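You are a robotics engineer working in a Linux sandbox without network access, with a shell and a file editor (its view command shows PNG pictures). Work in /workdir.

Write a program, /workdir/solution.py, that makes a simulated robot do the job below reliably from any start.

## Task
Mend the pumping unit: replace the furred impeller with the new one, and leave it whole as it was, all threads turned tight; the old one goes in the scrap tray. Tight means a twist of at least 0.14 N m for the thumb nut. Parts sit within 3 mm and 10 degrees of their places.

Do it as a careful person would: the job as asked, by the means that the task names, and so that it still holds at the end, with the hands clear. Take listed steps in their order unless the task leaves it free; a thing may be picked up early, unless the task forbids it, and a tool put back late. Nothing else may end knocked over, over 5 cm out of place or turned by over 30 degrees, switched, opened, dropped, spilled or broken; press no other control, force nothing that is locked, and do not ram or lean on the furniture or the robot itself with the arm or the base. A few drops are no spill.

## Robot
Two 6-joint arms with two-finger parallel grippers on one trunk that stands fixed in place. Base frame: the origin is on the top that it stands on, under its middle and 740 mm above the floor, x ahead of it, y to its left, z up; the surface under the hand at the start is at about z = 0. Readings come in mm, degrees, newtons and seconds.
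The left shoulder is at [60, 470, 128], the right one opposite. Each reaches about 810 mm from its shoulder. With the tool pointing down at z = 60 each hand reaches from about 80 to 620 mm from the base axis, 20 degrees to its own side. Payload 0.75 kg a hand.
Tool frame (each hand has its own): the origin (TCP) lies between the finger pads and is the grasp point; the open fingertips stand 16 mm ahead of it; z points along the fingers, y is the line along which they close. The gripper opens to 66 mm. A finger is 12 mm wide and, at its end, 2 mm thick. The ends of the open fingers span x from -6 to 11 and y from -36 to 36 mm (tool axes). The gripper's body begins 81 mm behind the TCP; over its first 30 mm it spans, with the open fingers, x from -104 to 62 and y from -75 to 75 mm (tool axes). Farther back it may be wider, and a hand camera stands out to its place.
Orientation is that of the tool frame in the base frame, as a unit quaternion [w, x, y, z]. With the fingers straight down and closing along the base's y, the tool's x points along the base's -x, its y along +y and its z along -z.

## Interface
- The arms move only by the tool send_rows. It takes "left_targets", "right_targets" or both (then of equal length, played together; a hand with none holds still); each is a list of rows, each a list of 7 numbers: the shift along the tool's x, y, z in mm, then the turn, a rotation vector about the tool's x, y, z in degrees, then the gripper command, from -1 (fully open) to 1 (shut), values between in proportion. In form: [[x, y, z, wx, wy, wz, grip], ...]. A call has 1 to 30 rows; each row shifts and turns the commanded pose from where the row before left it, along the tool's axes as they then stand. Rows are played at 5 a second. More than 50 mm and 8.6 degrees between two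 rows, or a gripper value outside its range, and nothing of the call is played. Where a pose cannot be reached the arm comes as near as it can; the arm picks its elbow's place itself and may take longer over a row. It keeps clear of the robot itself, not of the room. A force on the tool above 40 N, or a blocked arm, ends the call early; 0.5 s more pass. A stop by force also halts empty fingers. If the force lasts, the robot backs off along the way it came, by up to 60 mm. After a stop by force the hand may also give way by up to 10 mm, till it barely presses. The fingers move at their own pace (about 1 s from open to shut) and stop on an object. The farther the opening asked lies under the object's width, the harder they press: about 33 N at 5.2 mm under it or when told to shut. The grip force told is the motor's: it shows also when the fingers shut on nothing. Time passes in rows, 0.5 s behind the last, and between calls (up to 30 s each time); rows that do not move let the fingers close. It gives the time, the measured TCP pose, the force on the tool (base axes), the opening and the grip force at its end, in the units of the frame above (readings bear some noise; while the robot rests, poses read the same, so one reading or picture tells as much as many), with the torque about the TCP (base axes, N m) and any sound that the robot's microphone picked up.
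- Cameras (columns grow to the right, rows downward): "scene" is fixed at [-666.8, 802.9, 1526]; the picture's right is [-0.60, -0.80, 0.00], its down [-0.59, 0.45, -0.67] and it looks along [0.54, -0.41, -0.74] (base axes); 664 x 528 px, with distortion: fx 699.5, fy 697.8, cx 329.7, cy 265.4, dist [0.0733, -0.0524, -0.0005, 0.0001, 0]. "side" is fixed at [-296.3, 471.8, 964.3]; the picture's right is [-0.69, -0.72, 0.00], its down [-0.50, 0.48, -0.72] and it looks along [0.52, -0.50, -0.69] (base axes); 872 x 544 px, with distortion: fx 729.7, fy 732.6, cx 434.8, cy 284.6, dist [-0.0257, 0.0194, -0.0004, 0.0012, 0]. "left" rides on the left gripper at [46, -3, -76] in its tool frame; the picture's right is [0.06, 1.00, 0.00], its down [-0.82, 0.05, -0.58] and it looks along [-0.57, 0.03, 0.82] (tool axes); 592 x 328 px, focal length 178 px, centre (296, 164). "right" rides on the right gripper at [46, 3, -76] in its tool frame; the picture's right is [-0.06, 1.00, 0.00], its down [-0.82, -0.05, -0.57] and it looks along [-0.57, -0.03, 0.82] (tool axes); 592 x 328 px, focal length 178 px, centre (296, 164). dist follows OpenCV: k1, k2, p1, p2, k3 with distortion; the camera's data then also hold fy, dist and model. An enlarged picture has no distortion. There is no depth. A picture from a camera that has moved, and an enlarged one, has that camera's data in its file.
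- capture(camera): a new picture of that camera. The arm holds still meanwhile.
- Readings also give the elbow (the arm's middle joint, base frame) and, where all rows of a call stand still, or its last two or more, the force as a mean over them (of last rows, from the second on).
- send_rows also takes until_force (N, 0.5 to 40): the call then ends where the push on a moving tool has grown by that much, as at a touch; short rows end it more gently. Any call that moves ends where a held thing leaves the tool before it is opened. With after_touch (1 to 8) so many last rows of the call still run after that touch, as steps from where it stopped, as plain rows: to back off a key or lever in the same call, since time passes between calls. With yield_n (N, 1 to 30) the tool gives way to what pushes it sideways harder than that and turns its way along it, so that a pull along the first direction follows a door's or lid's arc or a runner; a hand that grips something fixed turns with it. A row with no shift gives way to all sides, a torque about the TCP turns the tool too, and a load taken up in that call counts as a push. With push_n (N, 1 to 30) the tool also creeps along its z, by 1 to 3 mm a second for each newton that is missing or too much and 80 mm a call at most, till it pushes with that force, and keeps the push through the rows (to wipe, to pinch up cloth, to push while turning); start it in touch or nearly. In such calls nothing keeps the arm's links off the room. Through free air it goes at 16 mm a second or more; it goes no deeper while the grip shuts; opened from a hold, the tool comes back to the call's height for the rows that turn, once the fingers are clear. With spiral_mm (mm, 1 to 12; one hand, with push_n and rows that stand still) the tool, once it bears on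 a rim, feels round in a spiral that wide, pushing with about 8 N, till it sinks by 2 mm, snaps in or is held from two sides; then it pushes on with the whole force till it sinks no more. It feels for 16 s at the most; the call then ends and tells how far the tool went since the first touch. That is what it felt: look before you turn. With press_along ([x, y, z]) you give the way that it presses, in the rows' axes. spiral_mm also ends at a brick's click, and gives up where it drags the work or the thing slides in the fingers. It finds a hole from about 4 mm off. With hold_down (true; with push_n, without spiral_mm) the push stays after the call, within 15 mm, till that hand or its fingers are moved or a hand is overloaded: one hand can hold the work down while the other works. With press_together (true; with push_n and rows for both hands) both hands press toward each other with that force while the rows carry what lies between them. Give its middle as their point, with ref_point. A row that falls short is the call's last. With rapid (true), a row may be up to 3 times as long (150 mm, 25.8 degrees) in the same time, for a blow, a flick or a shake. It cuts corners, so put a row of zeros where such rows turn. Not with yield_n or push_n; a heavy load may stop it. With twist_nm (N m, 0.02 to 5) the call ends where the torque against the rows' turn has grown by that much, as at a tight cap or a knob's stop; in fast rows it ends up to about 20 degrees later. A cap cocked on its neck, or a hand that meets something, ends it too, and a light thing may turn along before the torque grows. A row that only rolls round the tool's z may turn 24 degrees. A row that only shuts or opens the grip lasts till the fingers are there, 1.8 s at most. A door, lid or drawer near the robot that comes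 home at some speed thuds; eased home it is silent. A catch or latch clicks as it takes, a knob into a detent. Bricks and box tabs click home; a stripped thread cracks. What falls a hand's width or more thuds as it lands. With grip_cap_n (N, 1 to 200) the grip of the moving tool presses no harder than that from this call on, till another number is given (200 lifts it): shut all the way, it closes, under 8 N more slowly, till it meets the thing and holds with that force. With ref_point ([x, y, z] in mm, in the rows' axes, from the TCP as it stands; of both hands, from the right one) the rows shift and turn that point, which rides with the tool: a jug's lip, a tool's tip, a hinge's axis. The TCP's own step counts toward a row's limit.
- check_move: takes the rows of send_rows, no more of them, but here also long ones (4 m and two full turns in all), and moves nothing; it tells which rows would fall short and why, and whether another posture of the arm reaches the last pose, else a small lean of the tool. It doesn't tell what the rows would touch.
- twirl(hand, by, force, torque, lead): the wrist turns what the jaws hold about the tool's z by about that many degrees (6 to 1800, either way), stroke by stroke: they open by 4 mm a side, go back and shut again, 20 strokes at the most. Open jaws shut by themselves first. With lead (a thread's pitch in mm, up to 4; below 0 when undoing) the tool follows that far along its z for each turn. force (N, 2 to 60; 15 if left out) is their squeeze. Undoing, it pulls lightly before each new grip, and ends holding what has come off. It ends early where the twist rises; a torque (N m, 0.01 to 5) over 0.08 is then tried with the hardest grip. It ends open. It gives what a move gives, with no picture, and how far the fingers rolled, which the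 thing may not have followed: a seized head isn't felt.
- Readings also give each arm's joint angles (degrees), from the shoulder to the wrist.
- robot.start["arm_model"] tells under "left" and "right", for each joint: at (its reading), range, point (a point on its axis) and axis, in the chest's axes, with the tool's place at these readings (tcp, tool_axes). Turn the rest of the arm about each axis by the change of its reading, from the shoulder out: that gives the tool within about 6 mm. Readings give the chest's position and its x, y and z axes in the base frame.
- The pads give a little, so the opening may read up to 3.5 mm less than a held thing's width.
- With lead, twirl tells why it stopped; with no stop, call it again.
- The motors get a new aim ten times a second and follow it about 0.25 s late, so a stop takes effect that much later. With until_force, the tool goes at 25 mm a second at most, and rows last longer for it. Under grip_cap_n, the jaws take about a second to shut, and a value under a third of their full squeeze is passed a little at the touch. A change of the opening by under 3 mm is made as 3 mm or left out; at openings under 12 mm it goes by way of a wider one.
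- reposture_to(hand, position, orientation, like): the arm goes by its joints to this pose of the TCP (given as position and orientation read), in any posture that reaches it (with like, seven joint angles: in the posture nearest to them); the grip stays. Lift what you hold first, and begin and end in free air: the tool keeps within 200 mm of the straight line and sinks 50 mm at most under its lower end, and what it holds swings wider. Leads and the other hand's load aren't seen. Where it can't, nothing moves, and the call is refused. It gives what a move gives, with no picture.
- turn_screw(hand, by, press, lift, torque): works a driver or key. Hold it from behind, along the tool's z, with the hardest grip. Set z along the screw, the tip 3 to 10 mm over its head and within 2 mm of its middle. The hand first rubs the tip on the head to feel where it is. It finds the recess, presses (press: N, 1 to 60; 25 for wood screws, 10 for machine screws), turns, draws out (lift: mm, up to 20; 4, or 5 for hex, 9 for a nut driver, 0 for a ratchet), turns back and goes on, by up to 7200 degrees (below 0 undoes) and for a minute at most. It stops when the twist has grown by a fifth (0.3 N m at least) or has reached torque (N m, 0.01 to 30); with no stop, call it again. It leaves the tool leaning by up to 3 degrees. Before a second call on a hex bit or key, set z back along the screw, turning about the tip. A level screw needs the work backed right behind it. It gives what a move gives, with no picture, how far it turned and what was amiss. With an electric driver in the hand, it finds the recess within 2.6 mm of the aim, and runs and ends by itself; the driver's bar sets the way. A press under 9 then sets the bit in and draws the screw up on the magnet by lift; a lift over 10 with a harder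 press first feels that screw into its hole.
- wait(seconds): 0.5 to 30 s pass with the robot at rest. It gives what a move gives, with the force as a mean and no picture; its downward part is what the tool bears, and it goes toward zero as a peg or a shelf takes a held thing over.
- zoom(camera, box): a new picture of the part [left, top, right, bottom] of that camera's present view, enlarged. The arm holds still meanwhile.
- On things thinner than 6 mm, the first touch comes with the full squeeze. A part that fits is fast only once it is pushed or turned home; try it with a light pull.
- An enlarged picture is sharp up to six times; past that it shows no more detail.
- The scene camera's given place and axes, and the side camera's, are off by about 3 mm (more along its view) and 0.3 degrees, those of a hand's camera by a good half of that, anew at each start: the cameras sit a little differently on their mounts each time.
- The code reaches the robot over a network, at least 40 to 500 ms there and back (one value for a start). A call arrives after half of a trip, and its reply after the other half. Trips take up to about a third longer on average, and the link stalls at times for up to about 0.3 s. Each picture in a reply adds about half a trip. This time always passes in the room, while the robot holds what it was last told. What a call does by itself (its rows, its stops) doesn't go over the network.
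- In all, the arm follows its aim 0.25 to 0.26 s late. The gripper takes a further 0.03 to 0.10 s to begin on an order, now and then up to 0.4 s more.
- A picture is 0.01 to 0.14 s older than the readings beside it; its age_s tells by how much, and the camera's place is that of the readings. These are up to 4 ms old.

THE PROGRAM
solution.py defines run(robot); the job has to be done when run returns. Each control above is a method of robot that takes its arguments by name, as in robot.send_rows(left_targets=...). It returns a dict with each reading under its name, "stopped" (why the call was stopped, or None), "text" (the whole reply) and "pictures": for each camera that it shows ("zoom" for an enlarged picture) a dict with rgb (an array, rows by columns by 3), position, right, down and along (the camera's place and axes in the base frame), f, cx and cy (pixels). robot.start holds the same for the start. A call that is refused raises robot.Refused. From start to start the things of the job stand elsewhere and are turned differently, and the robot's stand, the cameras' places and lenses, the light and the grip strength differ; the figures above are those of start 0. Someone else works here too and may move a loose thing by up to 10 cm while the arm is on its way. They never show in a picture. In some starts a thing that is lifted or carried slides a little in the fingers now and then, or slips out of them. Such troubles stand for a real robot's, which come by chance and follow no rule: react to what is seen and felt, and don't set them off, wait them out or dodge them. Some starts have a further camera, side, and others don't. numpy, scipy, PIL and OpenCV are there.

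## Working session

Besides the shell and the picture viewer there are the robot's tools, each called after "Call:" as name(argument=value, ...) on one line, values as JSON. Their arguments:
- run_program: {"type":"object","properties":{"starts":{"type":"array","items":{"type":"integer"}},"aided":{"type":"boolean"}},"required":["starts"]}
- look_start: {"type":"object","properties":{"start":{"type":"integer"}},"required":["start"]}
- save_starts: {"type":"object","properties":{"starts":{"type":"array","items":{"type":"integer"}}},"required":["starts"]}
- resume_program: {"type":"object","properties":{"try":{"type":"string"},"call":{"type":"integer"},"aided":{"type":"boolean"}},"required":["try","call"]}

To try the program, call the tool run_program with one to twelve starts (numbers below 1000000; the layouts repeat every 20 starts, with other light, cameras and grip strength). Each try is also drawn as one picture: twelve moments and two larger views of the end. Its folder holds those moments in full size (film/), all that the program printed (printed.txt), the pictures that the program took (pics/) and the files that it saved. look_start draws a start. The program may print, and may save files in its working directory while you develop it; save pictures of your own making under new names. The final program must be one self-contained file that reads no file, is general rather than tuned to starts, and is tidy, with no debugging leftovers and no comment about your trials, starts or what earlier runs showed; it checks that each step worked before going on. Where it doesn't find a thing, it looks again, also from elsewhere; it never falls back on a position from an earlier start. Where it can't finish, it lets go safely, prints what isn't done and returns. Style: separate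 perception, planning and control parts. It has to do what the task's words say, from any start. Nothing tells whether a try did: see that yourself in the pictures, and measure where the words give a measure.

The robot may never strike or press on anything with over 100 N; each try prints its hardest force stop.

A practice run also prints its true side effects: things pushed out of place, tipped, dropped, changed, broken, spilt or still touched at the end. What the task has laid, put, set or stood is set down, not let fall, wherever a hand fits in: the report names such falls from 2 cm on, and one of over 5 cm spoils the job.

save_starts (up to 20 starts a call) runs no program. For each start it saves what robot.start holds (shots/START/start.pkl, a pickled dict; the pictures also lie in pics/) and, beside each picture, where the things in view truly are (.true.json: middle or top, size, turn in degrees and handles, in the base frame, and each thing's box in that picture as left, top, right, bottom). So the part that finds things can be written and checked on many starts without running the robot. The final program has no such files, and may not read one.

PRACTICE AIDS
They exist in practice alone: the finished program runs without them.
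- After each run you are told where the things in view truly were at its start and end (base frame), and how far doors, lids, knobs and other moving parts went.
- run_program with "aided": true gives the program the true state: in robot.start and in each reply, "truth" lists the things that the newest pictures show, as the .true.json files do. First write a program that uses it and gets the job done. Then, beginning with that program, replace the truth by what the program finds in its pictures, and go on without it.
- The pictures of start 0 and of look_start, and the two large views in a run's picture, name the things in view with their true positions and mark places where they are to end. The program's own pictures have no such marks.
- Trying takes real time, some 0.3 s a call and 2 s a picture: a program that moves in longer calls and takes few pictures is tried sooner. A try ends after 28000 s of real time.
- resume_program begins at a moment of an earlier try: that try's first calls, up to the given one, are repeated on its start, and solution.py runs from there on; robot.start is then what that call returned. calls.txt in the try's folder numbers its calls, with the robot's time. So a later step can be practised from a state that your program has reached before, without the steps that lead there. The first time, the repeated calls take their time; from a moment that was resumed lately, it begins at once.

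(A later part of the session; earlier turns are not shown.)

```bash
cd /workdir && cat src/f_control.py && cat src/g_job.py
```

```text
# ----------------------------------------------------------------------------
# Control: one arm with its gripper and camera
# ----------------------------------------------------------------------------

TRAVEL_CLEARANCE = 215.0


class Trouble(Exception):
    """A step didn't work."""


class Slipped(Trouble):
    """The part has left the fingers."""


class Arm:
    """Poses are true ones, as far as `model` is calibrated.

    The joints are soft and have friction, so the arm keeps track of their `aim` and lets it lead.
    """

    USUAL_LEAD = np.array([0.1, 0.75, 0.36, 0.1, 0.12, 0.1])  # degrees by which a moving joint trails
    GIVE = np.array([0, 0.58, 0.32, 0, 0.54, 0])  # degrees for each N m within the friction
    LOADED_GIVE = np.array([1.3, 0.25, 0.22, 0.7, 1.2, 5.0])  # and beyond it
    TORQUE_BIAS = np.array([0, -0.35, -0.15, 0, 0, 0])

    def __init__(self, robot, side):
        start = robot.start
        self.robot, self.side = robot, side
        chest = pose_from_axes(start["chest position"], start["chest axes"])
        self.nominal = self.model = Kinematics(start["arm_model"][side], chest)
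        self.aim, self.grip = self.nominal.zero, -1.0
        self.leads = np.array([-self.USUAL_LEAD, self.USUAL_LEAD])
        self.held = self.hold = None  # a part, and its pose in the tool frame
        self.read(start)
        self.aim = self.joints
        self.estimate_aim()
        picture = start["pictures"][side]
        self.camera = View(picture, inverse(self.nominal.forward(self.joints)) @ camera_pose(picture))
        self.mount = measure_mount(self.camera, self.opening)

    # Senses

    def read(self, reply):
        def reading(name):
            return np.array(reply[f"{self.side}_{name}"], float)

        turn = Rotation.from_quat(np.roll(reading("orientation"), -1)).as_matrix()
        self.joints = self.nominal.solve(make_pose(reading("position"), turn), self.aim)
        self.force = reading("mean force" if f"{self.side}_mean force" in reply else "contact_force")
        self.torque, self.opening = reading("ft_torque"), float(reading("opening"))

    @property
    def pose(self):
        return self.model.forward(self.joints)

    @property
    def twist(self):
        """The torque with which the wrist tightens."""
        return -self.torque @ self.nominal.forward(self.joints)[:3, 2]

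    def joint_torques(self):
        slopes = self.nominal.jacobian(self.joints)
        moment = self.torque - np.cross(self.nominal.forward(self.joints)[:3, 2] * self.nominal.hand_length / 1000, self.force)
        return -np.degrees(slopes[:3].T @ self.force) / 1000 - slopes[3:].T @ moment - self.TORQUE_BIAS

    def look(self, around=None, margin=10.0):
        """A view from the hand's camera, enlarged about these points if there are any."""
        self.camera.pose = self.pose @ self.mount
        if around is None:
            picture = self.robot.capture(camera=self.side)["pictures"][self.side]
        else:
            picture = self.robot.zoom(camera=self.side, box=self.camera.box_around(around, margin))["pictures"]["zoom"]
        view = View(picture, self.camera.pose)
        for side in (1, -1):
            view.block(transform(self.pose, finger_bulk(self.opening, side)), 0.01)
        return view

    # Rows

    def send(self, rows, **options):
        """Plays rows of shifts and turns; tells whether a stop cut them short."""
        for some in np.array_split(np.array(rows, float), (len(rows) + 29) // 30):
            aim = self.nominal.forward(self.aim)
            for row in some:
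                aim = nudged(aim, row)
            self.aim = self.nominal.solve(aim, self.aim)
            targets = [[*row, self.grip] for row in some.tolist()]
            reply = self.robot.send_rows(**{f"{self.side}_targets": targets}, **options)
            self.read(reply)
            if reply["stopped"]:
                self.aim = self.joints
            if self.held and self.opening < self.held.width / 2:
                part, self.held = self.held, None
                raise Slipped(f"the {part.name} slipped out of the fingers")
            if reply["stopped"]:
                return True
        return False

    def play(self, aims, pause=4):
        rows, last = [], self.aim
        for aim in aims:
            whole = difference(self.nominal.forward(aim), self.nominal.forward(last))
            count = int(max(np.linalg.norm(whole[:3]) / 42, np.linalg.norm(whole[3:]) / 8)) + 1
            poses = [self.nominal.forward(joints) for joints in np.linspace(last, aim, count + 1)]
            steps = [inverse(start) @ end for start, end in zip(poses, poses[1:])]
            rows += [[*step[:3, 3], *rotation_vector(step)] for step in steps]
            last = aim
        return self.send(rows + [np.zeros(6)] * pause)

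    def estimate_aim(self):
        """In free air the motors' torques tell how far the aim leads."""
        tracked = np.clip(self.aim - self.joints, -self.USUAL_LEAD, self.USUAL_LEAD)
        self.aim = self.joints + np.where(self.GIVE > 0, self.GIVE * self.joint_torques(), tracked)

    # Moves in free air

    def path_to(self, goal, step):
        """Joints along a straight line, with the wrist rolling the way that its range allows."""
        start, goal = self.pose, self.model.within_reach(goal)
        shift, tilt = goal[:3, 3] - start[:3, 3], np.degrees(np.cross(start[:3, 2], goal[:3, 2]))
        travel = self.model.solve(goal, self.joints) - self.joints
        turn = abs(travel[5] - travel[0]) + np.linalg.norm(tilt)
        path = [self.joints]
        for share in np.linspace(0, 1, int(max(np.linalg.norm(shift) / step, turn / 7, 1)) + 2)[1:]:
            pose = self.model.within_reach(turned(shifted(start, shift * share), tilt * share))
            path.append(np.r_[self.model.solve(pose, path[-1])[:5], self.joints[5] + travel[5] * share])

    def move(self, goal, step=36.0, touching=False):
        """Goes straight to the goal by `step` mm a row."""
        path = self.path_to(goal, step)
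        lead, aims = self.aim - self.joints, []
        for before, joints in zip(path, path[1:]):
            lead = np.clip(lead + 4 * (joints - before), *self.leads)
            aims.append(joints + lead)
        if self.play(aims):
            raise Trouble("the arm met something on its way")
        if not touching:
            self.estimate_aim()
            for leads, sign in zip(self.leads, (-1, 1)):
                trailed = (self.GIVE > 0) & (sign * (path[-1] - path[len(path) // 2]) > 0.4)
                lead = sign * np.clip(sign * (self.aim - self.joints), 0.2 * self.USUAL_LEAD, 2 * self.USUAL_LEAD)
                leads[trailed] = lead[trailed]

    def travel(self, goal):
        """Up, across above everything near the pump, and down."""
        hang = max(FINGERTIP, self.hold[2, 3]) if self.held else FINGERTIP
        height = TRAVEL_CLEARANCE + hang
        if level_distance(self.pose[:3, 3], goal[:3, 3]) > 20 or abs(wrap(yaw_of(goal) - yaw_of(self.pose))) > 20:
            if self.pose[2, 3] < height - 5:
                self.move(at_height(self.pose, height))
            if goal[2, 3] < height - 5:
                self.move(at_height(goal, height))
        self.move(goal)

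    def centre(self, goal, tolerance=0.6):
        """Brings the tool over the goal with the waist and the wrist, which have little friction."""
        for _ in range(4):
            miss = (goal - self.pose)[:2, 3]
            if np.linalg.norm(miss) < tolerance:
                return
            step = np.zeros(6)
            step[[0, 4]] = np.linalg.solve(self.model.jacobian(self.joints)[:2, [0, 4]], miss)
            lead = self.aim - self.joints
            lead = np.where(step != 0, np.clip(lead + 2 * step, *self.leads), lead)
            self.play([self.joints + lead + 0.8 * step])
            self.estimate_aim()

    def come_down(self, goal, tolerance=0.6):
        """Comes to the goal from above, so that the friction acts one way."""
        self.move(shifted(goal, UP * 3), step=6)
        for _ in range(3):
            self.centre(goal, tolerance)
            if self.pose[2, 3] < goal[2, 3] + 0.8:
                return
            self.move(goal, step=2)
        self.centre(goal, tolerance)

    # Moves in touch

    def set_opening(self, opening):
        self.grip = 1 - 2 * opening / FULL_OPENING
        self.send([np.zeros(6)])

    def shut(self, force=200):
        self.grip = 1.0
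        self.send([np.zeros(6)], grip_cap_n=force)
        self.send([np.zeros(6)] * 3)

    def relax(self):
        """Takes the load off the joints, to the point where they are about to lift."""
        lifting = np.linalg.solve(self.model.jacobian(self.joints), [0, 0, 1, 0, 0, 0])
        self.play(np.linspace(self.aim, self.joints + 0.4 * np.clip(20 * lifting, *self.leads), 4)[1:])

    def roll(self, angle, step=24.0, advance=0.0, **options):
        count = int(abs(angle) / step) + 1
        return self.send([np.array([0, 0, advance, 0, 0, angle]) / count] * count + [np.zeros(6)] * 2, **options)

    def strain(self, goal, limit):
        """Pulls or pushes along the goal's upright axis, harder and harder up to `limit` newtons.

        Tells whether the tool has got to the goal's height.
        """
        sign, moved = np.sign(goal[2, 3] - self.pose[2, 3]), 0.0
        for _ in range(45):
            height, slopes = self.pose[2, 3], self.model.jacobian(self.joints)
            harder = 1.5 * np.degrees(slopes[2]) / 1000 * self.LOADED_GIVE
            along = moved * np.linalg.solve(slopes, [0, 0, 1, 0, 0, 0])
            back_in_line = 0.6 * (self.model.solve(at_height(goal, height), self.joints) - self.joints)
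            stopped = self.play([self.aim + sign * (harder + along) + back_in_line])
            moved = np.clip(sign * (self.pose[2, 3] - height), 0, 2)
            if sign * (self.pose[2, 3] - goal[2, 3]) > 0:
                return True
            if stopped or (-sign * self.force[2] > limit and moved < 0.3):
                break
        return False


# ----------------------------------------------------------------------------
# Control: looking about, and handling loose things
# ----------------------------------------------------------------------------

HOVER = 22.0
LEANS = (0, 8, -8, 16, -16, 24, -24)


class Bench:
    """Both arms and what they know of the table. The main arm is the one nearer to the pump."""

    def __init__(self, robot, things):
        self.robot = robot
        self.arms = [Arm(robot, side) for side in ("right", "left")]
        self.things = things
        self.table = self.main = self.helper = None
        self.sightings = {arm: [] for arm in self.arms}
        self.views = []

    @property
    def pump(self):
        return self.table.pump

    def rest(self, arm):
        goal = pointing_down([230, arm.nominal.shoulder[1], 330])
        if np.linalg.norm(difference(goal, arm.pose)[:3]) > 30:
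            arm.move(at_height(arm.pose, max(arm.pose[2, 3], LOOKOUT_HEIGHT)))
            arm.move(goal)

    def use(self, arm):
        for other in self.arms:
            if other is not arm:
                self.rest(other)
        return arm

    def arm_for(self, place):
        if level_distance(place, self.main.model.shoulder) < 560:
            return self.main
        return min(self.arms, key=lambda arm: level_distance(place, arm.model.shoulder))

    def fixed_views(self):
        cameras = [camera for camera in ("scene", "side") if camera in self.robot.start["pictures"]]
        return [View(self.robot.capture(camera=camera)["pictures"][camera]) for camera in cameras]

    # The pump, and the arms' own errors

    def survey(self):
        for arm in self.arms:
            self.rest(arm)
        self.views = self.fixed_views()
        self.table = Table(self.locate_pump(), self.things)
        toward_right = self.pump[:3, 3] - [0, 25, 0]
        self.main, self.helper = sorted(self.arms, key=lambda arm: level_distance(toward_right, arm.model.shoulder))
        self.views += self.calibrate(self.helper) + self.calibrate(self.main)
        self.table.learn(self.views)

    def locate_pump(self):
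        def views():
            yield from self.views
            for x, arm in itertools.product((250, 120, 380), self.arms):
                self.use(arm).move(lookout(arm.model, np.array([x, 0, 0]), 180, 340))
                yield arm.look()

        for view in views():
            pump = find_pump(view)
            if pump is not None:
                return stood_up(pump, view.eye)
        raise Trouble("the pump is nowhere to be seen")

    def add_sighting(self, arm, seen):
        if abs(wrap(yaw_of(seen) - yaw_of(self.pump))) > 90:
            seen = seen @ upright((0, 0, 0), 180)
        self.sightings[arm].append((arm.joints, inverse(arm.pose) @ seen))
        arm.model = calibrated(arm.nominal, self.sightings[arm], self.pump)

    def calibrate(self, arm):
        """Corrects the arm's model by looks at the whole pump, and returns their views."""
        looks = []
        for stand_off, height, farthest in ((170, 330, 450), (90, 290, 480), (30, 255, 490), (130, 270, 470), (60, 310, 460)):
            self.use(arm).move(lookout(arm.model, self.pump[:3, 3], stand_off, height, farthest))
            view = arm.look()
            looks.append((view, arm.joints))
            seen = find_pump(view)
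            if seen is not None:
                self.add_sighting(arm, seen)
            if len(self.sightings[arm]) == 3:
                break
        if not self.sightings[arm]:
            raise Trouble(f"the {arm.side} hand can't see the pump")
        for view, joints in looks:
            view.pose = arm.model.forward(joints) @ arm.mount
        return [view for view, _ in looks]

    def sight_open_pump(self):
        """Corrects the main arm's model so that it is exact over the shaft."""
        arm, top = self.main, make_pose(UP * PUMP_TOP)
        view = arm.look(np.vstack([slab_corners(self.pump, slab) for slab in (PUMP_SLABS[0], (0, 0, 40, RIM_HEIGHT))]))
        fit = measure(view, open_pump_edges, self.pump, [2, 2, 2, 1, 1, 1], 2.5, PUMP_TOP)
        if not fit.good:
            raise Trouble("the open pump doesn't look as it should")
        self.add_sighting(arm, fit.pose)
        arm.model = arm.model.corrected((self.pump @ top - arm.pose @ self.sightings[arm][-1][1] @ top)[:3, 3])

    # Loose things

    def find(self, thing, arm=None):
        """Looks where the thing was last seen, then where pictures suggest it is, then all over."""
        def places():
            if thing.pose is not None:
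                yield thing.place * [1, 1, 0]
                self.views = self.fixed_views()
            views = [self.table.masked(view) for view in self.views]
            yield from likely_places(views, thing, self.table.open_places(thing), count=3)
            yield from level_grid([140, 300], [0, -220, 220, -380, 380]).reshape(-1, 3)

        for place in places():
            if self.look_for(self.use(arm or self.arm_for(place)), thing, place):
                return
        raise Trouble(f"the {thing.name} is nowhere to be seen")

    def look_for(self, arm, thing, place):
        arm.travel(lookout(arm.model, place))
        view = arm.look()
        places = self.table.open_places(thing)
        places = places[level_distance(places, place) < 200]
        for spot in likely_places([self.table.masked(view)], thing, places, count=3):
            guess = upright(spot, 0 if thing.pose is None else yaw_of(thing.pose))
            fit = measure_on_table(arm.look(transform(guess, thing.bulk()), thing.radius / 2 + 8), thing, guess)
            if fit.good:
                thing.pose = upright(fit.pose[:3, 3] * [1, 1, 0], yaw_of(fit.pose))
                self.table.learn([view])
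                return True
        return False

    def hover(self, arm, part, tool):
        arm.set_opening(part.gape)
        arm.travel(shifted(tool, UP * (part.height - part.tips + HOVER)))

    def grip(self, arm, part, tool, force=200):
        arm.come_down(tool)
        arm.shut(min(force, part.squeeze))
        if abs(arm.opening - part.width) > 3:
            arm.set_opening(part.gape)
            raise Trouble(f"the fingers missed the {part.name}")
        arm.held, arm.hold = part, inverse(arm.pose) @ part.pose

    def pick_up(self, arm, part, leans=(0,)):
        """Takes a part from the table, after a last look at it from close by."""
        tool = self.table.best_grasp(arm.model, part, leans)
        if tool is None:
            raise Trouble(f"there is no room to grip the {part.name}")
        self.hover(self.use(arm), part, tool)
        view = arm.look(transform(part.pose, part.bulk()))
        fit = measure_part(view, part, part.pose, [3, 3, 2], [0.5, 0.5])
        if not fit.good:
            raise Trouble(f"the {part.name} isn't where it was")
        shift = fit.pose[:3, 3] - part.place
        part.pose = shifted(part.pose, shift)
        self.grip(arm, part, shifted(tool, shift))
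        arm.hold[1, 3] = 0
        arm.move(shifted(arm.pose, UP * 30), step=8)

    def measure_hold(self, arm):
        """Sees how the part lies in the fingers."""
        part, guess = arm.held, arm.pose @ arm.hold
        view = arm.look(transform(guess, part.bulk()))
        fit = measure_held(view, part, guess, arm.pose)
        if fit.good:
            arm.hold = inverse(arm.pose) @ fit.pose
        return fit.good

    def let_go(self, arm):
        part, pose = arm.held, arm.pose @ arm.hold
        arm.relax()
        arm.held, part.pose = None, upright(pose[:3, 3], yaw_of(pose))
        arm.set_opening(part.gape)
        arm.move(shifted(arm.pose, UP * (part.height - part.tips + HOVER)), step=8)

    def set_down(self, arm, pose):
        """Stands the held part in this pose; tells whether it got there."""
        arm.travel(shifted(pose, UP * 35) @ inverse(arm.hold))
        self.measure_hold(arm)
        tool = pose @ inverse(arm.hold)
        arm.move(shifted(tool, UP * 4), step=7)
        arm.move(shifted(tool, UP * -3), step=2, touching=True)
        if arm.pose[2, 3] > tool[2, 3] + 5:
            arm.move(shifted(tool, UP * 35), step=8)
            return False
        self.let_go(arm)
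        return True

    def park(self, arm, users):
        """Stands the held part on a bare spot from which each of the users can take it."""
        part = arm.held
        for place in itertools.islice(self.table.free_spots(part, [user.model for user in users]), 12):
            pose = self.table.best_release(arm.model, part, arm.hold, place)
            if pose is not None and self.set_down(arm, pose):
                return
        raise Trouble(f"there is no room to set the {part.name} down")

    def fetch(self, part):
        """Gets a part from the table into the main hand, by way of a better spot if need be."""
        self.find(part)
        if self.table.best_grasp(self.main.model, part) is None:
            able = [arm for arm in (self.main, self.helper) if self.table.best_grasp(arm.model, part, LEANS) is not None]
            if not able:
                raise Trouble(f"the {part.name} is out of reach")
            self.pick_up(able[0], part, LEANS)
            self.park(able[0], {able[0], self.main})
            self.find(part)
        self.pick_up(self.main, part)


# ----------------------------------------------------------------------------
# Control: the repair
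# ----------------------------------------------------------------------------

WRIST_SWING = 160.0
STROKE_LEAD = 0.71  # mm that the nut travels in one stroke
TIGHT = 0.2  # N m, beyond the wrist's own friction
SEARCH = [(0, 0, 0), (0, 0, 0), (1.2, 0, 3), (-1.2, 0, -3), (0, 1.2, -3), (0, -1.2, 3), (2.2, 0, 6), (-2.2, 0, -6)]


class Repair:
    def __init__(self, robot):
        things = make_things()
        self.strainer, self.cover, self.nut, self.old, self.new, self.tray = things
        self.bench = Bench(robot, things)
        self.key_yaw = None  # of the shaft's square

    @property
    def arm(self):
        return self.bench.main

    def steps(self):
        return [
            ("look the table over", self.survey),
            ("take off the strainer", partial(self.remove, self.strainer)),
            ("take off the inlet cover", partial(self.remove, self.cover)),
            ("take off the thumb nut", partial(self.remove, self.nut)),
            ("put the furred impeller in the scrap tray", self.scrap),
            ("fit the new impeller", partial(self.refit, self.new)),
            ("screw the thumb nut tight", partial(self.refit, self.nut)),
            ("put on the inlet cover", partial(self.refit, self.cover)),
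            ("put on the strainer", partial(self.refit, self.strainer)),
        ]

    def survey(self):
        self.bench.survey()
        for part in (self.strainer, self.cover, self.nut, self.old):
            part.pose = self.on_pump(part.seat)
        self.bench.find(self.tray)
        self.bench.find(self.new)

    def on_pump(self, height, yaw=None):
        return upright(self.bench.pump[:3, 3] + UP * height, yaw_of(self.bench.pump) if yaw is None else yaw)

    def outward_yaw(self, like=None):
        """The tool's yaw over the pump with the wrist least rolled, up to quarter turns from `like`."""
        yaw = self.arm.model.outward_yaw(self.bench.pump[:3, 3])
        return yaw if like is None else yaw + wrap(like - yaw, 90)

    # Taking apart

    def remove(self, part):
        self.take_off(part)
        self.bench.park(self.arm, [self.arm])

    def take_off(self, part):
        bench, arm = self.bench, self.bench.use(self.arm)
        bench.hover(arm, part, part.grasp(self.outward_yaw()))
        if part is self.nut:
            bench.sight_open_pump()
            self.unscrew()
        elif part.keyed:
            bench.sight_open_pump()
            self.key_yaw = self.measure_shaft()
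            part.pose = self.on_pump(part.place[2], self.key_yaw)
            tool = part.grasp(self.outward_yaw(self.key_yaw + 45))
            bench.hover(arm, part, tool)
            bench.grip(arm, part, tool)
        else:
            bench.grip(arm, part, part.grasp(self.outward_yaw()))
        gripped = arm.pose
        arm.move(shifted(gripped, UP * 8), step=2, touching=True)
        if arm.pose[2, 3] < gripped[2, 3] + 4:
            if not arm.strain(shifted(gripped, UP * (part.entry - part.place[2])), 36):
                raise Trouble(f"the {part.name} doesn't come off")
            arm.estimate_aim()
        arm.move(at_height(gripped, max(arm.pose[2, 3], gripped[2, 3] + part.mouth + 8 - part.place[2])), step=5)

    def measure_shaft(self):
        view = self.arm.look(transform(self.old.pose, self.old.bulk()))
        return yaw_of(self.bench.pump)

    def regrip_nut(self, height, wrist, force=200):
        arm, nut = self.arm, self.nut
        if arm.held:
            arm.held = None
            arm.relax()
            arm.set_opening(nut.gape)
        arm.roll(wrist - arm.joints[5])
        arm.estimate_aim()
        nut.pose = self.on_pump(height)
        self.bench.grip(arm, nut, nut.grasp(yaw_of(arm.pose)), force)

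    def unscrew(self):
        arm, nut = self.arm, self.nut
        for stroke in range(14):
            height = min(nut.seat + stroke * STROKE_LEAD, nut.entry - 2)
            self.regrip_nut(height, WRIST_SWING)
            if stroke == 0:
                arm.roll(-30, step=4)
            arm.roll(-WRIST_SWING - arm.joints[5], advance=-STROKE_LEAD)
            if height > nut.entry - 4.5:
                before = arm.pose
                arm.move(shifted(before, UP * 5), step=2, touching=True)
                if arm.pose[2, 3] > before[2, 3] + 2.8:
                    return
        raise Trouble("the thumb nut doesn't come off")

    def scrap(self):
        bench, old, tray = self.bench, self.old, self.tray
        self.take_off(old)
        arm = self.arm
        if bench.table.best_release(arm.model, old, arm.hold, tray.place + UP * tray.floor, tray) is None:
            bench.park(arm, bench.arms)
            arm = bench.helper
            bench.find(old, arm)
            bench.pick_up(arm, old, LEANS)
        bench.find(tray, arm)
        pose = bench.table.best_release(arm.model, old, arm.hold, tray.place + UP * tray.floor, tray)
        if pose is None or not bench.set_down(arm, pose):
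            raise Trouble("the hand can't get into the scrap tray")

    # Putting together

    def refit(self, part):
        self.bench.fetch(part)
        tool = self.enter(part)
        if part is self.nut:
            self.screw_on()
        else:
            self.press_home(part, tool)
        self.bench.let_go(self.arm)
        self.check_seat(part)

    def home_yaw(self, part):
        """How the held part is to be turned on the pump."""
        in_hand = yaw_of(self.arm.pose @ self.arm.hold) - yaw_of(self.arm.pose)
        if part.keyed:
            return self.outward_yaw(self.key_yaw - in_hand) + in_hand
        return self.outward_yaw() + in_hand if part is self.nut else yaw_of(self.bench.pump)

    def enter(self, part):
        """Lowers the held part into line with the shaft; returns the tool's pose for its seat."""
        arm = self.arm
        for x, y, turn in SEARCH:
            arm.travel(self.on_pump(part.mouth + 8, self.home_yaw(part)) @ inverse(arm.hold))
            self.bench.measure_hold(arm)
            tool = shifted(self.on_pump(part.seat, self.home_yaw(part) + turn), [x, y, 0]) @ inverse(arm.hold)
            arm.come_down(shifted(tool, UP * (part.mouth + 2 - part.seat)), 0.4)
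            arm.move(shifted(tool, UP * (part.entry - 6 - part.seat)), step=2, touching=True)
            if (arm.pose @ arm.hold)[2, 3] < part.entry:
                return tool
            arm.move(shifted(tool, UP * (part.mouth + 8 - part.seat)), step=4)
        raise Trouble(f"the {part.name} doesn't go on")

    def press_home(self, part, tool):
        arm = self.arm
        if not part.keyed:
            arm.move(shifted(tool, UP * -4), step=3, touching=True)
        if arm.pose[2, 3] > tool[2, 3] + 1.5:
            arm.strain(shifted(tool, UP * -10), 30)

    def screw_on(self):
        arm, nut = self.arm, self.nut
        idle = []
        for stroke in range(12):
            self.regrip_nut(max(nut.entry - 2.3 - stroke * STROKE_LEAD, nut.seat), -WRIST_SWING, force=22)
            advance = STROKE_LEAD * (2 if stroke == 0 else 1)
            if arm.roll(2 * WRIST_SWING, step=8, advance=advance, twist_nm=0.1):
                break
            idle.append(arm.twist)
        else:
            raise Trouble("the thumb nut doesn't take the thread")
        for _ in range(4):
            self.regrip_nut(nut.seat, -60)
            if self.tighten(np.median(idle or [0.05]) + TIGHT):
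                return
        raise Trouble("the thumb nut doesn't get tight")

    def tighten(self, twist):
        """Turns the gripped nut in small steps till the wrist works with this twist, or the fingers slip."""
        arm, start, readings = self.arm, self.arm.pose, [0.0]
        while arm.joints[5] < WRIST_SWING and level_distance(arm.pose[:3, 3], start[:3, 3]) < 1.5:
            arm.roll(2.5)
            readings.append(arm.twist)
            if np.mean(readings[-2:]) > twist:
                return True
        return False

    def check_seat(self, part):
        seat = self.on_pump(part.seat, yaw_of(part.pose))
        fit = measure_part(self.arm.look(transform(seat, part.bulk())), part, seat, [2, 2, 3], [3, 3])
        part.pose = seat


def run(robot):
    repair = Repair(robot)
    for name, step in repair.steps():
        step()
    for arm in repair.bench.arms:
        repair.bench.rest(arm)
```

```bash
cd /workdir && cat src/b_edges.py src/c_models.py
```

```text
# ----------------------------------------------------------------------------
# Perception: pictures, and models fitted to the edges in them
# ----------------------------------------------------------------------------

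LIGHT, WARM, GREEN = np.eye(3)


def camera_pose(picture):
    return pose_from_axes(picture["position"], [picture["right"], picture["down"], picture["along"]])


class View:
    """A picture, white-balanced on the grey table, with the pose of its camera."""

    def __init__(self, picture, pose=None):
        self.pose = camera_pose(picture) if pose is None else pose
        self.focal = np.array([picture["f"], picture.get("fy", picture["f"])], float)
        self.centre = np.array([picture["cx"], picture["cy"]], float) - 0.5
        self.lens = picture.get("dist")
        self.raw = picture["rgb"]
        self.size = np.array(self.raw.shape[1::-1])
        self.blocked = np.zeros(self.raw.shape[:2], np.uint8)
        rgb = cv2.GaussianBlur(self.raw.astype(np.float32), (0, 0), 0.7) + 2
        red, green, blue = cv2.split(rgb / self.grey_of(rgb))
        self.layers = cv2.merge([(red + green + blue) / 3, red - blue, green - (red + blue) / 2])

    @staticmethod
    def grey_of(rgb):
        pixels = rgb[::3, ::3].reshape(-1, 3)
        level = pixels.mean(1)
        tint = np.log(pixels / level[:, None])
        grey = np.zeros(3)
        for spread in (0.3, 0.2, 0.1):
            near = np.abs(tint - grey).max(1) < spread
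            if near.sum() < 50:
                break
            near &= level >= np.percentile(level[near], 90) * 0.55
            grey = np.median(tint[near], axis=0)
        return np.exp(grey).astype(np.float32)

    @property
    def eye(self):
        return self.pose[:3, 3]

    def project(self, points):
        local = (np.asarray(points, float) - self.eye) @ self.pose[:3, :3]
        flat = local[..., :2] / np.maximum(local[..., 2:], 1e-3)
        if self.lens is not None:
            k1, k2, p1, p2, k3 = self.lens
            x, y = np.moveaxis(np.clip(flat, -1.2, 1.2), -1, 0)
            r2 = x * x + y * y
            gain = 1 + k1 * r2 + k2 * r2**2 + k3 * r2**3
            flat = np.stack([x * gain + 2 * p1 * x * y + p2 * (r2 + 2 * x * x),
                             y * gain + p1 * (r2 + 2 * y * y) + 2 * p2 * x * y], -1)
        return flat * self.focal + self.centre

    def sample(self, pixels):
        """The layers at a 2-D array of pixels; NaN where the picture doesn't show them."""
        grid = np.clip(pixels, -9, 9999).astype(np.float32)
        values = cv2.remap(self.layers, grid, None, cv2.INTER_LINEAR, borderMode=cv2.BORDER_REPLICATE)
        blocked = cv2.remap(self.blocked, grid, None, cv2.INTER_NEAREST, borderValue=1)
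        values[blocked > 0] = np.nan
        return values

    def shades(self, points):
        """Log brightness and the two tints at a 2-D array of points in the room."""
        values = self.sample(self.project(points))
        light = values[..., :1] + 10
        return np.concatenate([np.log(light), values[..., 1:] / light], -1)

    def box_around(self, points, margin):
        """The part of the picture to enlarge for these points, with a margin in mm."""
        pixels = self.project(points)
        room = margin * self.focal[0] / np.linalg.norm(points - self.eye, axis=1).min()
        half = np.maximum(np.ptp(pixels, axis=0) / 2 + room, self.size / 12)
        half = np.minimum(half, self.size / 2)
        middle = np.clip((pixels.min(0) + pixels.max(0)) / 2, half, self.size - half)
        return [int(value) for value in (*(middle - half), *(middle + half))]

    def block(self, points, margin=0.0):
        """Marks the convex hull of these points as hidden."""
        hull = cv2.convexHull(np.clip(self.project(points), -9999, 9999).astype(np.int32))
        cv2.fillConvexPoly(self.blocked, hull, 1)
        cv2.polylines(self.blocked, [hull], True, 1, max(1, int(2 * margin * self.focal[0])))


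class Edges:
    """Points on a model's edges. Seen from above, the inner side is left of `along`.

    `layer` names what is higher on the inner side; with `either`, it may also be lower.
    """

    def __init__(self, points, along, layer, either=False):
        self.points = np.asarray(points, float)
        self.along = np.broadcast_to(along, self.points.shape)
        self.layer = np.broadcast_to(layer, self.points.shape)
        self.either = np.broadcast_to(either, len(self.points))

    def __len__(self):
        return len(self.points)

    def __getitem__(self, keep):
        return Edges(self.points[keep], self.along[keep], self.layer[keep], self.either[keep])

    def __add__(self, other):
        fields = ("points", "along", "layer", "either")
        return Edges(*(np.concatenate([getattr(self, f), getattr(other, f)]) for f in fields))

    def sight_radius(self, eye, height):
        """How far from the z axis each line of sight passes this height; 0 if it ends above it."""
        share = (height - eye[2]) / (self.points[:, 2] - eye[2])
        crossing = eye[:2] + (self.points[:, :2] - eye[:2]) * share[:, None]
        return np.where(share < 1, np.linalg.norm(crossing, axis=1), 0.0)

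    def behind(self, eye, *discs):
        """Without the points that these discs (radius, height) about the z axis hide."""
        hidden = [(self.points[:, 2] < height) & (self.sight_radius(eye, height) < radius) for radius, height in discs]
        return self[~np.any(hidden, axis=0)]

    def through(self, eye, radius, height):
        """Without the points that lie under this round opening and aren't seen through it."""
        return self[self.sight_radius(eye, height) < radius]


def joined(edges):
    return sum(edges[1:], edges[0])


def circle(radius, height, layer, count=48, centre=(0, 0), either=False):
    angles = np.arange(count) * 2 * np.pi / count
    cos, sin, zero = np.cos(angles), np.sin(angles), np.zeros(count)
    points = np.c_[centre[0] + radius * cos, centre[1] + radius * sin, zero + height]
    return Edges(points, np.c_[-sin, cos, zero], layer, either)


def line(start, end, layer, count=12, either=False):
    start, end = np.array(start, float), np.array(end, float)
    points = start + (end - start) * ((np.arange(count) + 0.5) / count)[:, None]
    return Edges(points, (end - start) / np.linalg.norm(end - start), layer, either)


def facing(edges, eye):
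    """For the points of an upright wall: by what sine it faces the eye."""
    sight = eye - edges.points
    return np.sum(np.cross(edges.along, UP) * sight, 1) / np.linalg.norm(sight, axis=1)


def cylinder(radius, bottom, top, eye, layer, count=48, either=False):
    """The outline of an upright cylinder: its foot where its wall is seen, else its top."""
    edges = circle(radius, top, layer, count, either=either)
    edges.points[facing(edges, eye) > 0, 2] = bottom
    return edges


def rectangle(half_x, half_y, height, layer, inset, spacing):
    corners = np.array([[1, -1], [1, 1], [-1, 1], [-1, -1]]) * [half_x, half_y]
    sides = []
    for start, end in zip(corners, np.roll(corners, -1, 0)):
        length = np.linalg.norm(end - start)
        cut = (end - start) / length * inset
        sides.append(line([*(start + cut), height], [*(end - cut), height], layer, int(length / spacing)))
    return joined(sides)


def edges_in(view, model, pose):
    """A model is a function of the eye's place in its frame that gives the edges to be seen."""
    return model(transform(inverse(pose), view.eye))


def match_edges(view, pose, edges, reach):
    """Seeks each edge within `reach` mm of where the pose puts it.

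    Returns the places found, the edges' normals in the picture, and their contrast.
    """
    points = transform(pose, edges.points)
    pixels = view.project(points)
    along = view.project(points + edges.along @ pose[:3, :3].T * 0.1) - pixels
    normals = np.c_[-along[:, 1], along[:, 0]] / (np.linalg.norm(along, axis=1)[:, None] + 1e-9)
    spans = np.maximum(2.0, reach * view.focal[0] / np.linalg.norm(points - view.eye, axis=1))
    widest = int(np.ceil(spans.max()))
    steps = np.arange(-widest - 3, widest + 4)
    values = view.sample(pixels[:, None] + normals[:, None] * steps[:, None])
    profile = np.einsum("nsk,nk->ns", values, edges.layer)
    light = values[..., 0]
    slope = (profile[:, :-4] + profile[:, 1:-3] - profile[:, 3:-1] - profile[:, 4:])
    slope /= light[:, :-4] + light[:, 4:] + 20
    slope = np.nan_to_num(np.where(edges.either[:, None], np.abs(slope), slope), nan=np.inf)
    before, here, after = slope[:, :-2], slope[:, 1:-1], slope[:, 2:]
    offsets = steps[3:-3]
    peak = np.isfinite(here) & (here >= before) & (here > after) & (np.abs(offsets) <= spans[:, None])
    score = np.where(peak, np.sqrt(np.clip(here, 0, 1)), 0) * np.exp(-((offsets / spans[:, None]) ** 2))
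    pick = np.arange(len(edges)), score.argmax(1)
    found = score[pick] > 0
    before, here, after = (np.where(found, side[pick], fill) for side, fill in ((before, 0), (here, 1), (after, 0)))
    offset = offsets[pick[1]] + 0.5 * (before - after) / (before - 2 * here + after)
    shown = np.isfinite(light[:, widest + 3])
    contrast = np.where(shown, np.where(found, here, 0), np.nan)
    return pixels + normals * offset[:, None], normals, contrast


@dataclass
class Fit:
    """A model's pose as fitted; `share` is the part of its edges in view that were found."""

    pose: np.ndarray
    share: float = 0.0
    count: int = 0

    @property
    def good(self):
        return self.share >= 0.55 and self.count >= 20


def fit_model(view, model, guess, slack, reaches, pivot=0.0, faint=0.03):
    """Fits a model, seeking its edges within each of `reaches` in turn.

    `slack` tells how far the guess may be off along and about its axes, at the height `pivot`.
    """
    moved, slack = np.zeros(6), np.asarray(slack, float)
    pose_at = partial(nudged, guess, pivot=pivot)
    for reach in reaches:
        edges = edges_in(view, model, pose_at(moved))
        if len(edges) < 8:
            return Fit(guess)
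        places, normals, contrast = match_edges(view, pose_at(moved), edges, reach)
        shown = np.isfinite(contrast).sum()
        found = np.nan_to_num(contrast) > faint
        if found.sum() < 8:
            return Fit(guess)
        points, places, normals = edges.points[found], places[found], normals[found]
        trust = np.minimum(1.0, contrast[found] / (4 * faint))
        per_mm = view.focal[0] / np.linalg.norm(transform(guess, points) - view.eye, axis=1)
        scatter = np.maximum(0.5, 0.2 * reach * per_mm)

        def misses(change):
            return np.sum((view.project(transform(pose_at(change), points)) - places) * normals, 1) / scatter

        for _ in range(5):
            miss = misses(moved)
            slopes = np.array([misses(moved + step) - miss for step in np.eye(6) * 0.01]).T / 0.01
            weights = trust / (1 + miss**2) ** 2
            curvature = slopes.T @ (slopes * weights[:, None]) + np.diag(slack**-2)
            moved = moved - np.linalg.solve(curvature, slopes.T @ (weights * miss) + moved / slack**2)
    count = int((np.abs(misses(moved) * scatter) < np.maximum(1.2, 0.3 * per_mm)).sum())
    return Fit(pose_at(moved), count / shown, count)


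def pose_scores(view, edges, poses, reach):
    """How well each pose parts the inner side of these level edges from the outer, up to 1."""
    inward = np.cross(UP, edges.along) * reach
    probes = np.concatenate([edges.points + inward * share for share in (1, 0.4, -0.4, -1)])
    scores = []
    for some in np.array_split(np.asarray(poses), len(poses) // 2000 + 1):
        points = probes @ some[:, :3, :3].transpose(0, 2, 1) + some[:, None, :3, 3]
        shades = view.shades(points).reshape(len(some), 4, len(edges), 3)
        steps = np.einsum("psnk,nk->psn", shades[:, :2] - shades[:, :1:-1], edges.layer) / 0.3
        steps = np.where(edges.either, np.abs(steps) / 2, steps)
        scores.append(np.nan_to_num(np.clip(steps, -1, 1), nan=0.15).mean((1, 2)))
    return np.concatenate(scores)


def best_poses(view, model, guess, changes, reach, pivot=0.0, count=1):
    """Of these changes to the guess, the ones that suit the picture best."""
    edges = edges_in(view, model, guess)
    poses = [nudged(guess, change, pivot) for change in changes]
    scores = pose_scores(view, edges[:: len(edges) // 80 + 1], poses, reach)
    return [poses[index] for index in np.argsort(-scores)[:count]]


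def measure(view, model, guess, slack, reach, pivot=0.0):
    """Searches round the guess in steps of about `reach` mm, and fits the model there."""
    shifts = itertools.product(*(steps_within(2 * span, reach * gain) for span, gain in zip(slack, (0.8, 0.8, 2.0))))
    starts = best_poses(view, model, guess, [(*shift, 0, 0, 0) for shift in shifts], reach, count=3)
    reaches = np.geomspace(1.5 * reach, 0.7, 4)
    fits = [fit_model(view, model, start, slack, reaches, pivot) for start in (guess, *starts)]
    return max(fits, key=lambda fit: fit.count * fit.share)


# ----------------------------------------------------------------------------
# Perception: the shapes of the fingers, the pump and the loose things
# ----------------------------------------------------------------------------

FINGERTIP = 16.0
FULL_OPENING = 66.0
PUMP_TOP = 170.0
RIM_HEIGHT = 158.3


def finger_corners(opening, side):
    """A finger's outline as its camera sees it, from the far edge round to the near one."""
    far, near, outer = np.array([[-2.0, 0, FINGERTIP], [7.85, 0, FINGERTIP], [7.95, 1, FINGERTIP]])
    corners = np.array([far + [-17.6, 4.4, -40], far, near, outer, outer + [10, 8, -40]])
    return (corners + [0, opening / 2, 0]) * [1, side, 1]


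def finger_bulk(opening, side):
    root = np.array([[-25, 3, -70], [-25, 90, -70], [24, 60, -40], [22, 15, -35]])
    return np.vstack([finger_corners(opening, side), (root + [0, opening / 2, 0]) * [1, side, 1]])


def finger_edges(opening, eye):
    edges = []
    for side in (1, -1):
        far_root, far, near, outer, root = finger_corners(opening, side)
        spans = [(far + (far_root - far) * 0.4, far), (far, near), (outer, outer + (root - outer) * 0.5)]
        edges += [line(*span[::-side], -LIGHT, 14) for span in spans]
    return joined(edges)


def raised(model, height, eye):
    edges = model(eye - UP * height)
    edges.points[:, 2] += height
    return edges


def board_edges(eye):
    outline = rectangle(65.25, 95.0, 17.7, WARM, 8, 5)
    outline.points[facing(outline, eye) > 0, 2] = 7.0
    bolts = [circle(6.6, 20.1, -WARM, 10, (x, y)) for x in (-50.25, 50.25) for y in (-82.2, 82.2)]
    return joined([outline, *bolts]).behind(eye, (38, 162), (49, 134), (53, 95), (53, 55))


def whole_pump_edges(eye):
    return board_edges(eye).behind(eye, (45, 188)) + raised(strainer_edges, 134, eye)


def open_pump_edges(eye):
    flange = cylinder(46.15, 131.2, 134, eye, -WARM, 60).behind(eye, (38, 158), (38, 149), (38, 140))
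    mouth, chamfer = circle(32, RIM_HEIGHT, -LIGHT, 60), circle(31, RIM_HEIGHT - 1, -LIGHT, 60)
    rim = circle(36.05, RIM_HEIGHT, LIGHT, 60, either=True)
    return joined([board_edges(eye), flange, rim, mouth[facing(mouth, eye) > 0], chamfer[facing(chamfer, eye) < 0]])


def strainer_edges(eye):
    plate = circle(42.4, 54, GREEN, 72)
    return plate[facing(plate, eye) < -0.05] + circle(16.6, 68.7, LIGHT, 24, either=True)


def cover_edges(eye):
    flange = cylinder(36, 4.4, 8.4, eye, -LIGHT, 72).behind(eye, (22, 24))
    return flange + circle(21.1, 24.5, LIGHT, 24, either=True) + circle(15.9, 24.5, LIGHT, 24, either=True)


def nut_edges(eye):
    top = circle(11.2, 12.3, WARM, 72)
    return top[facing(top, eye) < 0.15] + circle(2.6, 12.3, LIGHT, 12, either=True)


def impeller_edges(colour, eye):
    disc = cylinder(26, 0, 3.2, eye, colour, 72).behind(eye, (10, 20))
    return disc + circle(9, 20.1, LIGHT, 24, either=True)


def square_hole_edges(eye):
    return rectangle(3.6, 3.6, 20.1, -LIGHT, 0.9, 0.9)


def tray_edges(eye):
    return rectangle(60, 75, 24, -GREEN, 15, 5)


@dataclass(eq=False)
class Thing:
    """A loose thing. Its frame lies in the middle of its underside."""

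    name: str
    model: Callable
    colour: np.ndarray  # the layer in which it stands out from the table
    radius: float
    rim: float  # the height at which it is that wide
    height: float
    pose: np.ndarray = None

    @property
    def place(self):
        return self.pose[:3, 3]

    @property
    def lies_about(self):
        return self.pose is not None and self.place[2] < 30

    def bulk(self):
        return np.vstack([circle(self.radius, z, LIGHT, 16).points for z in (0, self.height)])

    def slabs(self):
        """The room that it takes: half length, half width, rounding and height."""
        return [(0, 0, self.radius, self.height)]


@dataclass(eq=False)
class Tray(Thing):
    floor: float = 4.0

    def slabs(self):
        return [(60, 75, 0, self.height)]

    def holds(self, part):
        inside = transform(inverse(self.pose), part.place)
        return np.all(np.abs(inside) < [60 - part.radius / 2, 75 - part.radius / 2, 15])


@dataclass(eq=False)
class Part(Thing):
    """A part of the pump. Heights on the pump are those of its underside."""

    width: float = 0.0  # where it is gripped
    tips: float = 0.0  # the fingertips' height on it
    ahead: float = 3.0  # where its axis lies along the tool's x
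    squeeze: float = 200.0
    seat: float = 0.0  # at home
    entry: float = 0.0  # it gets below this without a push if it is in line
    mouth: float = 0.0  # it is clear of the pump above this
    keyed: bool = False

    @property
    def gape(self):
        return self.width + 13

    def grasp(self, yaw, lean=0.0, pose=None):
        """The tool's pose that grips the part, leaning about the line on which the fingers close."""
        height = self.tips + 6 * abs(np.sin(np.radians(lean)))
        tips = pointing_down(transform(self.pose if pose is None else pose, UP * height), yaw)
        return tips @ make_pose(matrix=rotation([0, lean, 0])) @ make_pose([-self.ahead, 0, -FINGERTIP])


def make_things():
    def impeller(name, colour):
        return Part(name, partial(impeller_edges, colour), colour, 26, 3, 20.1,
                    width=17.3, tips=13.3, seat=142, entry=159, mouth=173, keyed=True)

    strainer = Part("strainer", strainer_edges, GREEN, 43, 45, 68.7,
                    width=33, tips=57.5, squeeze=25, seat=134, entry=145, mouth=179)
    cover = Part("inlet cover", cover_edges, -LIGHT, 36, 7, 24.5,
                 width=41.3, tips=12, squeeze=25, seat=154, entry=156.5, mouth=163)
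    nut = Part("thumb nut", nut_edges, WARM, 11, 9, 12.3,
               width=20.7, tips=2.5, ahead=0, seat=162.4, entry=170, mouth=173)
    tray = Tray("scrap tray", tray_edges, -GREEN, 68, 20, 25)
    return strainer, cover, nut, impeller("furred impeller", WARM), impeller("new impeller", LIGHT), tray
```

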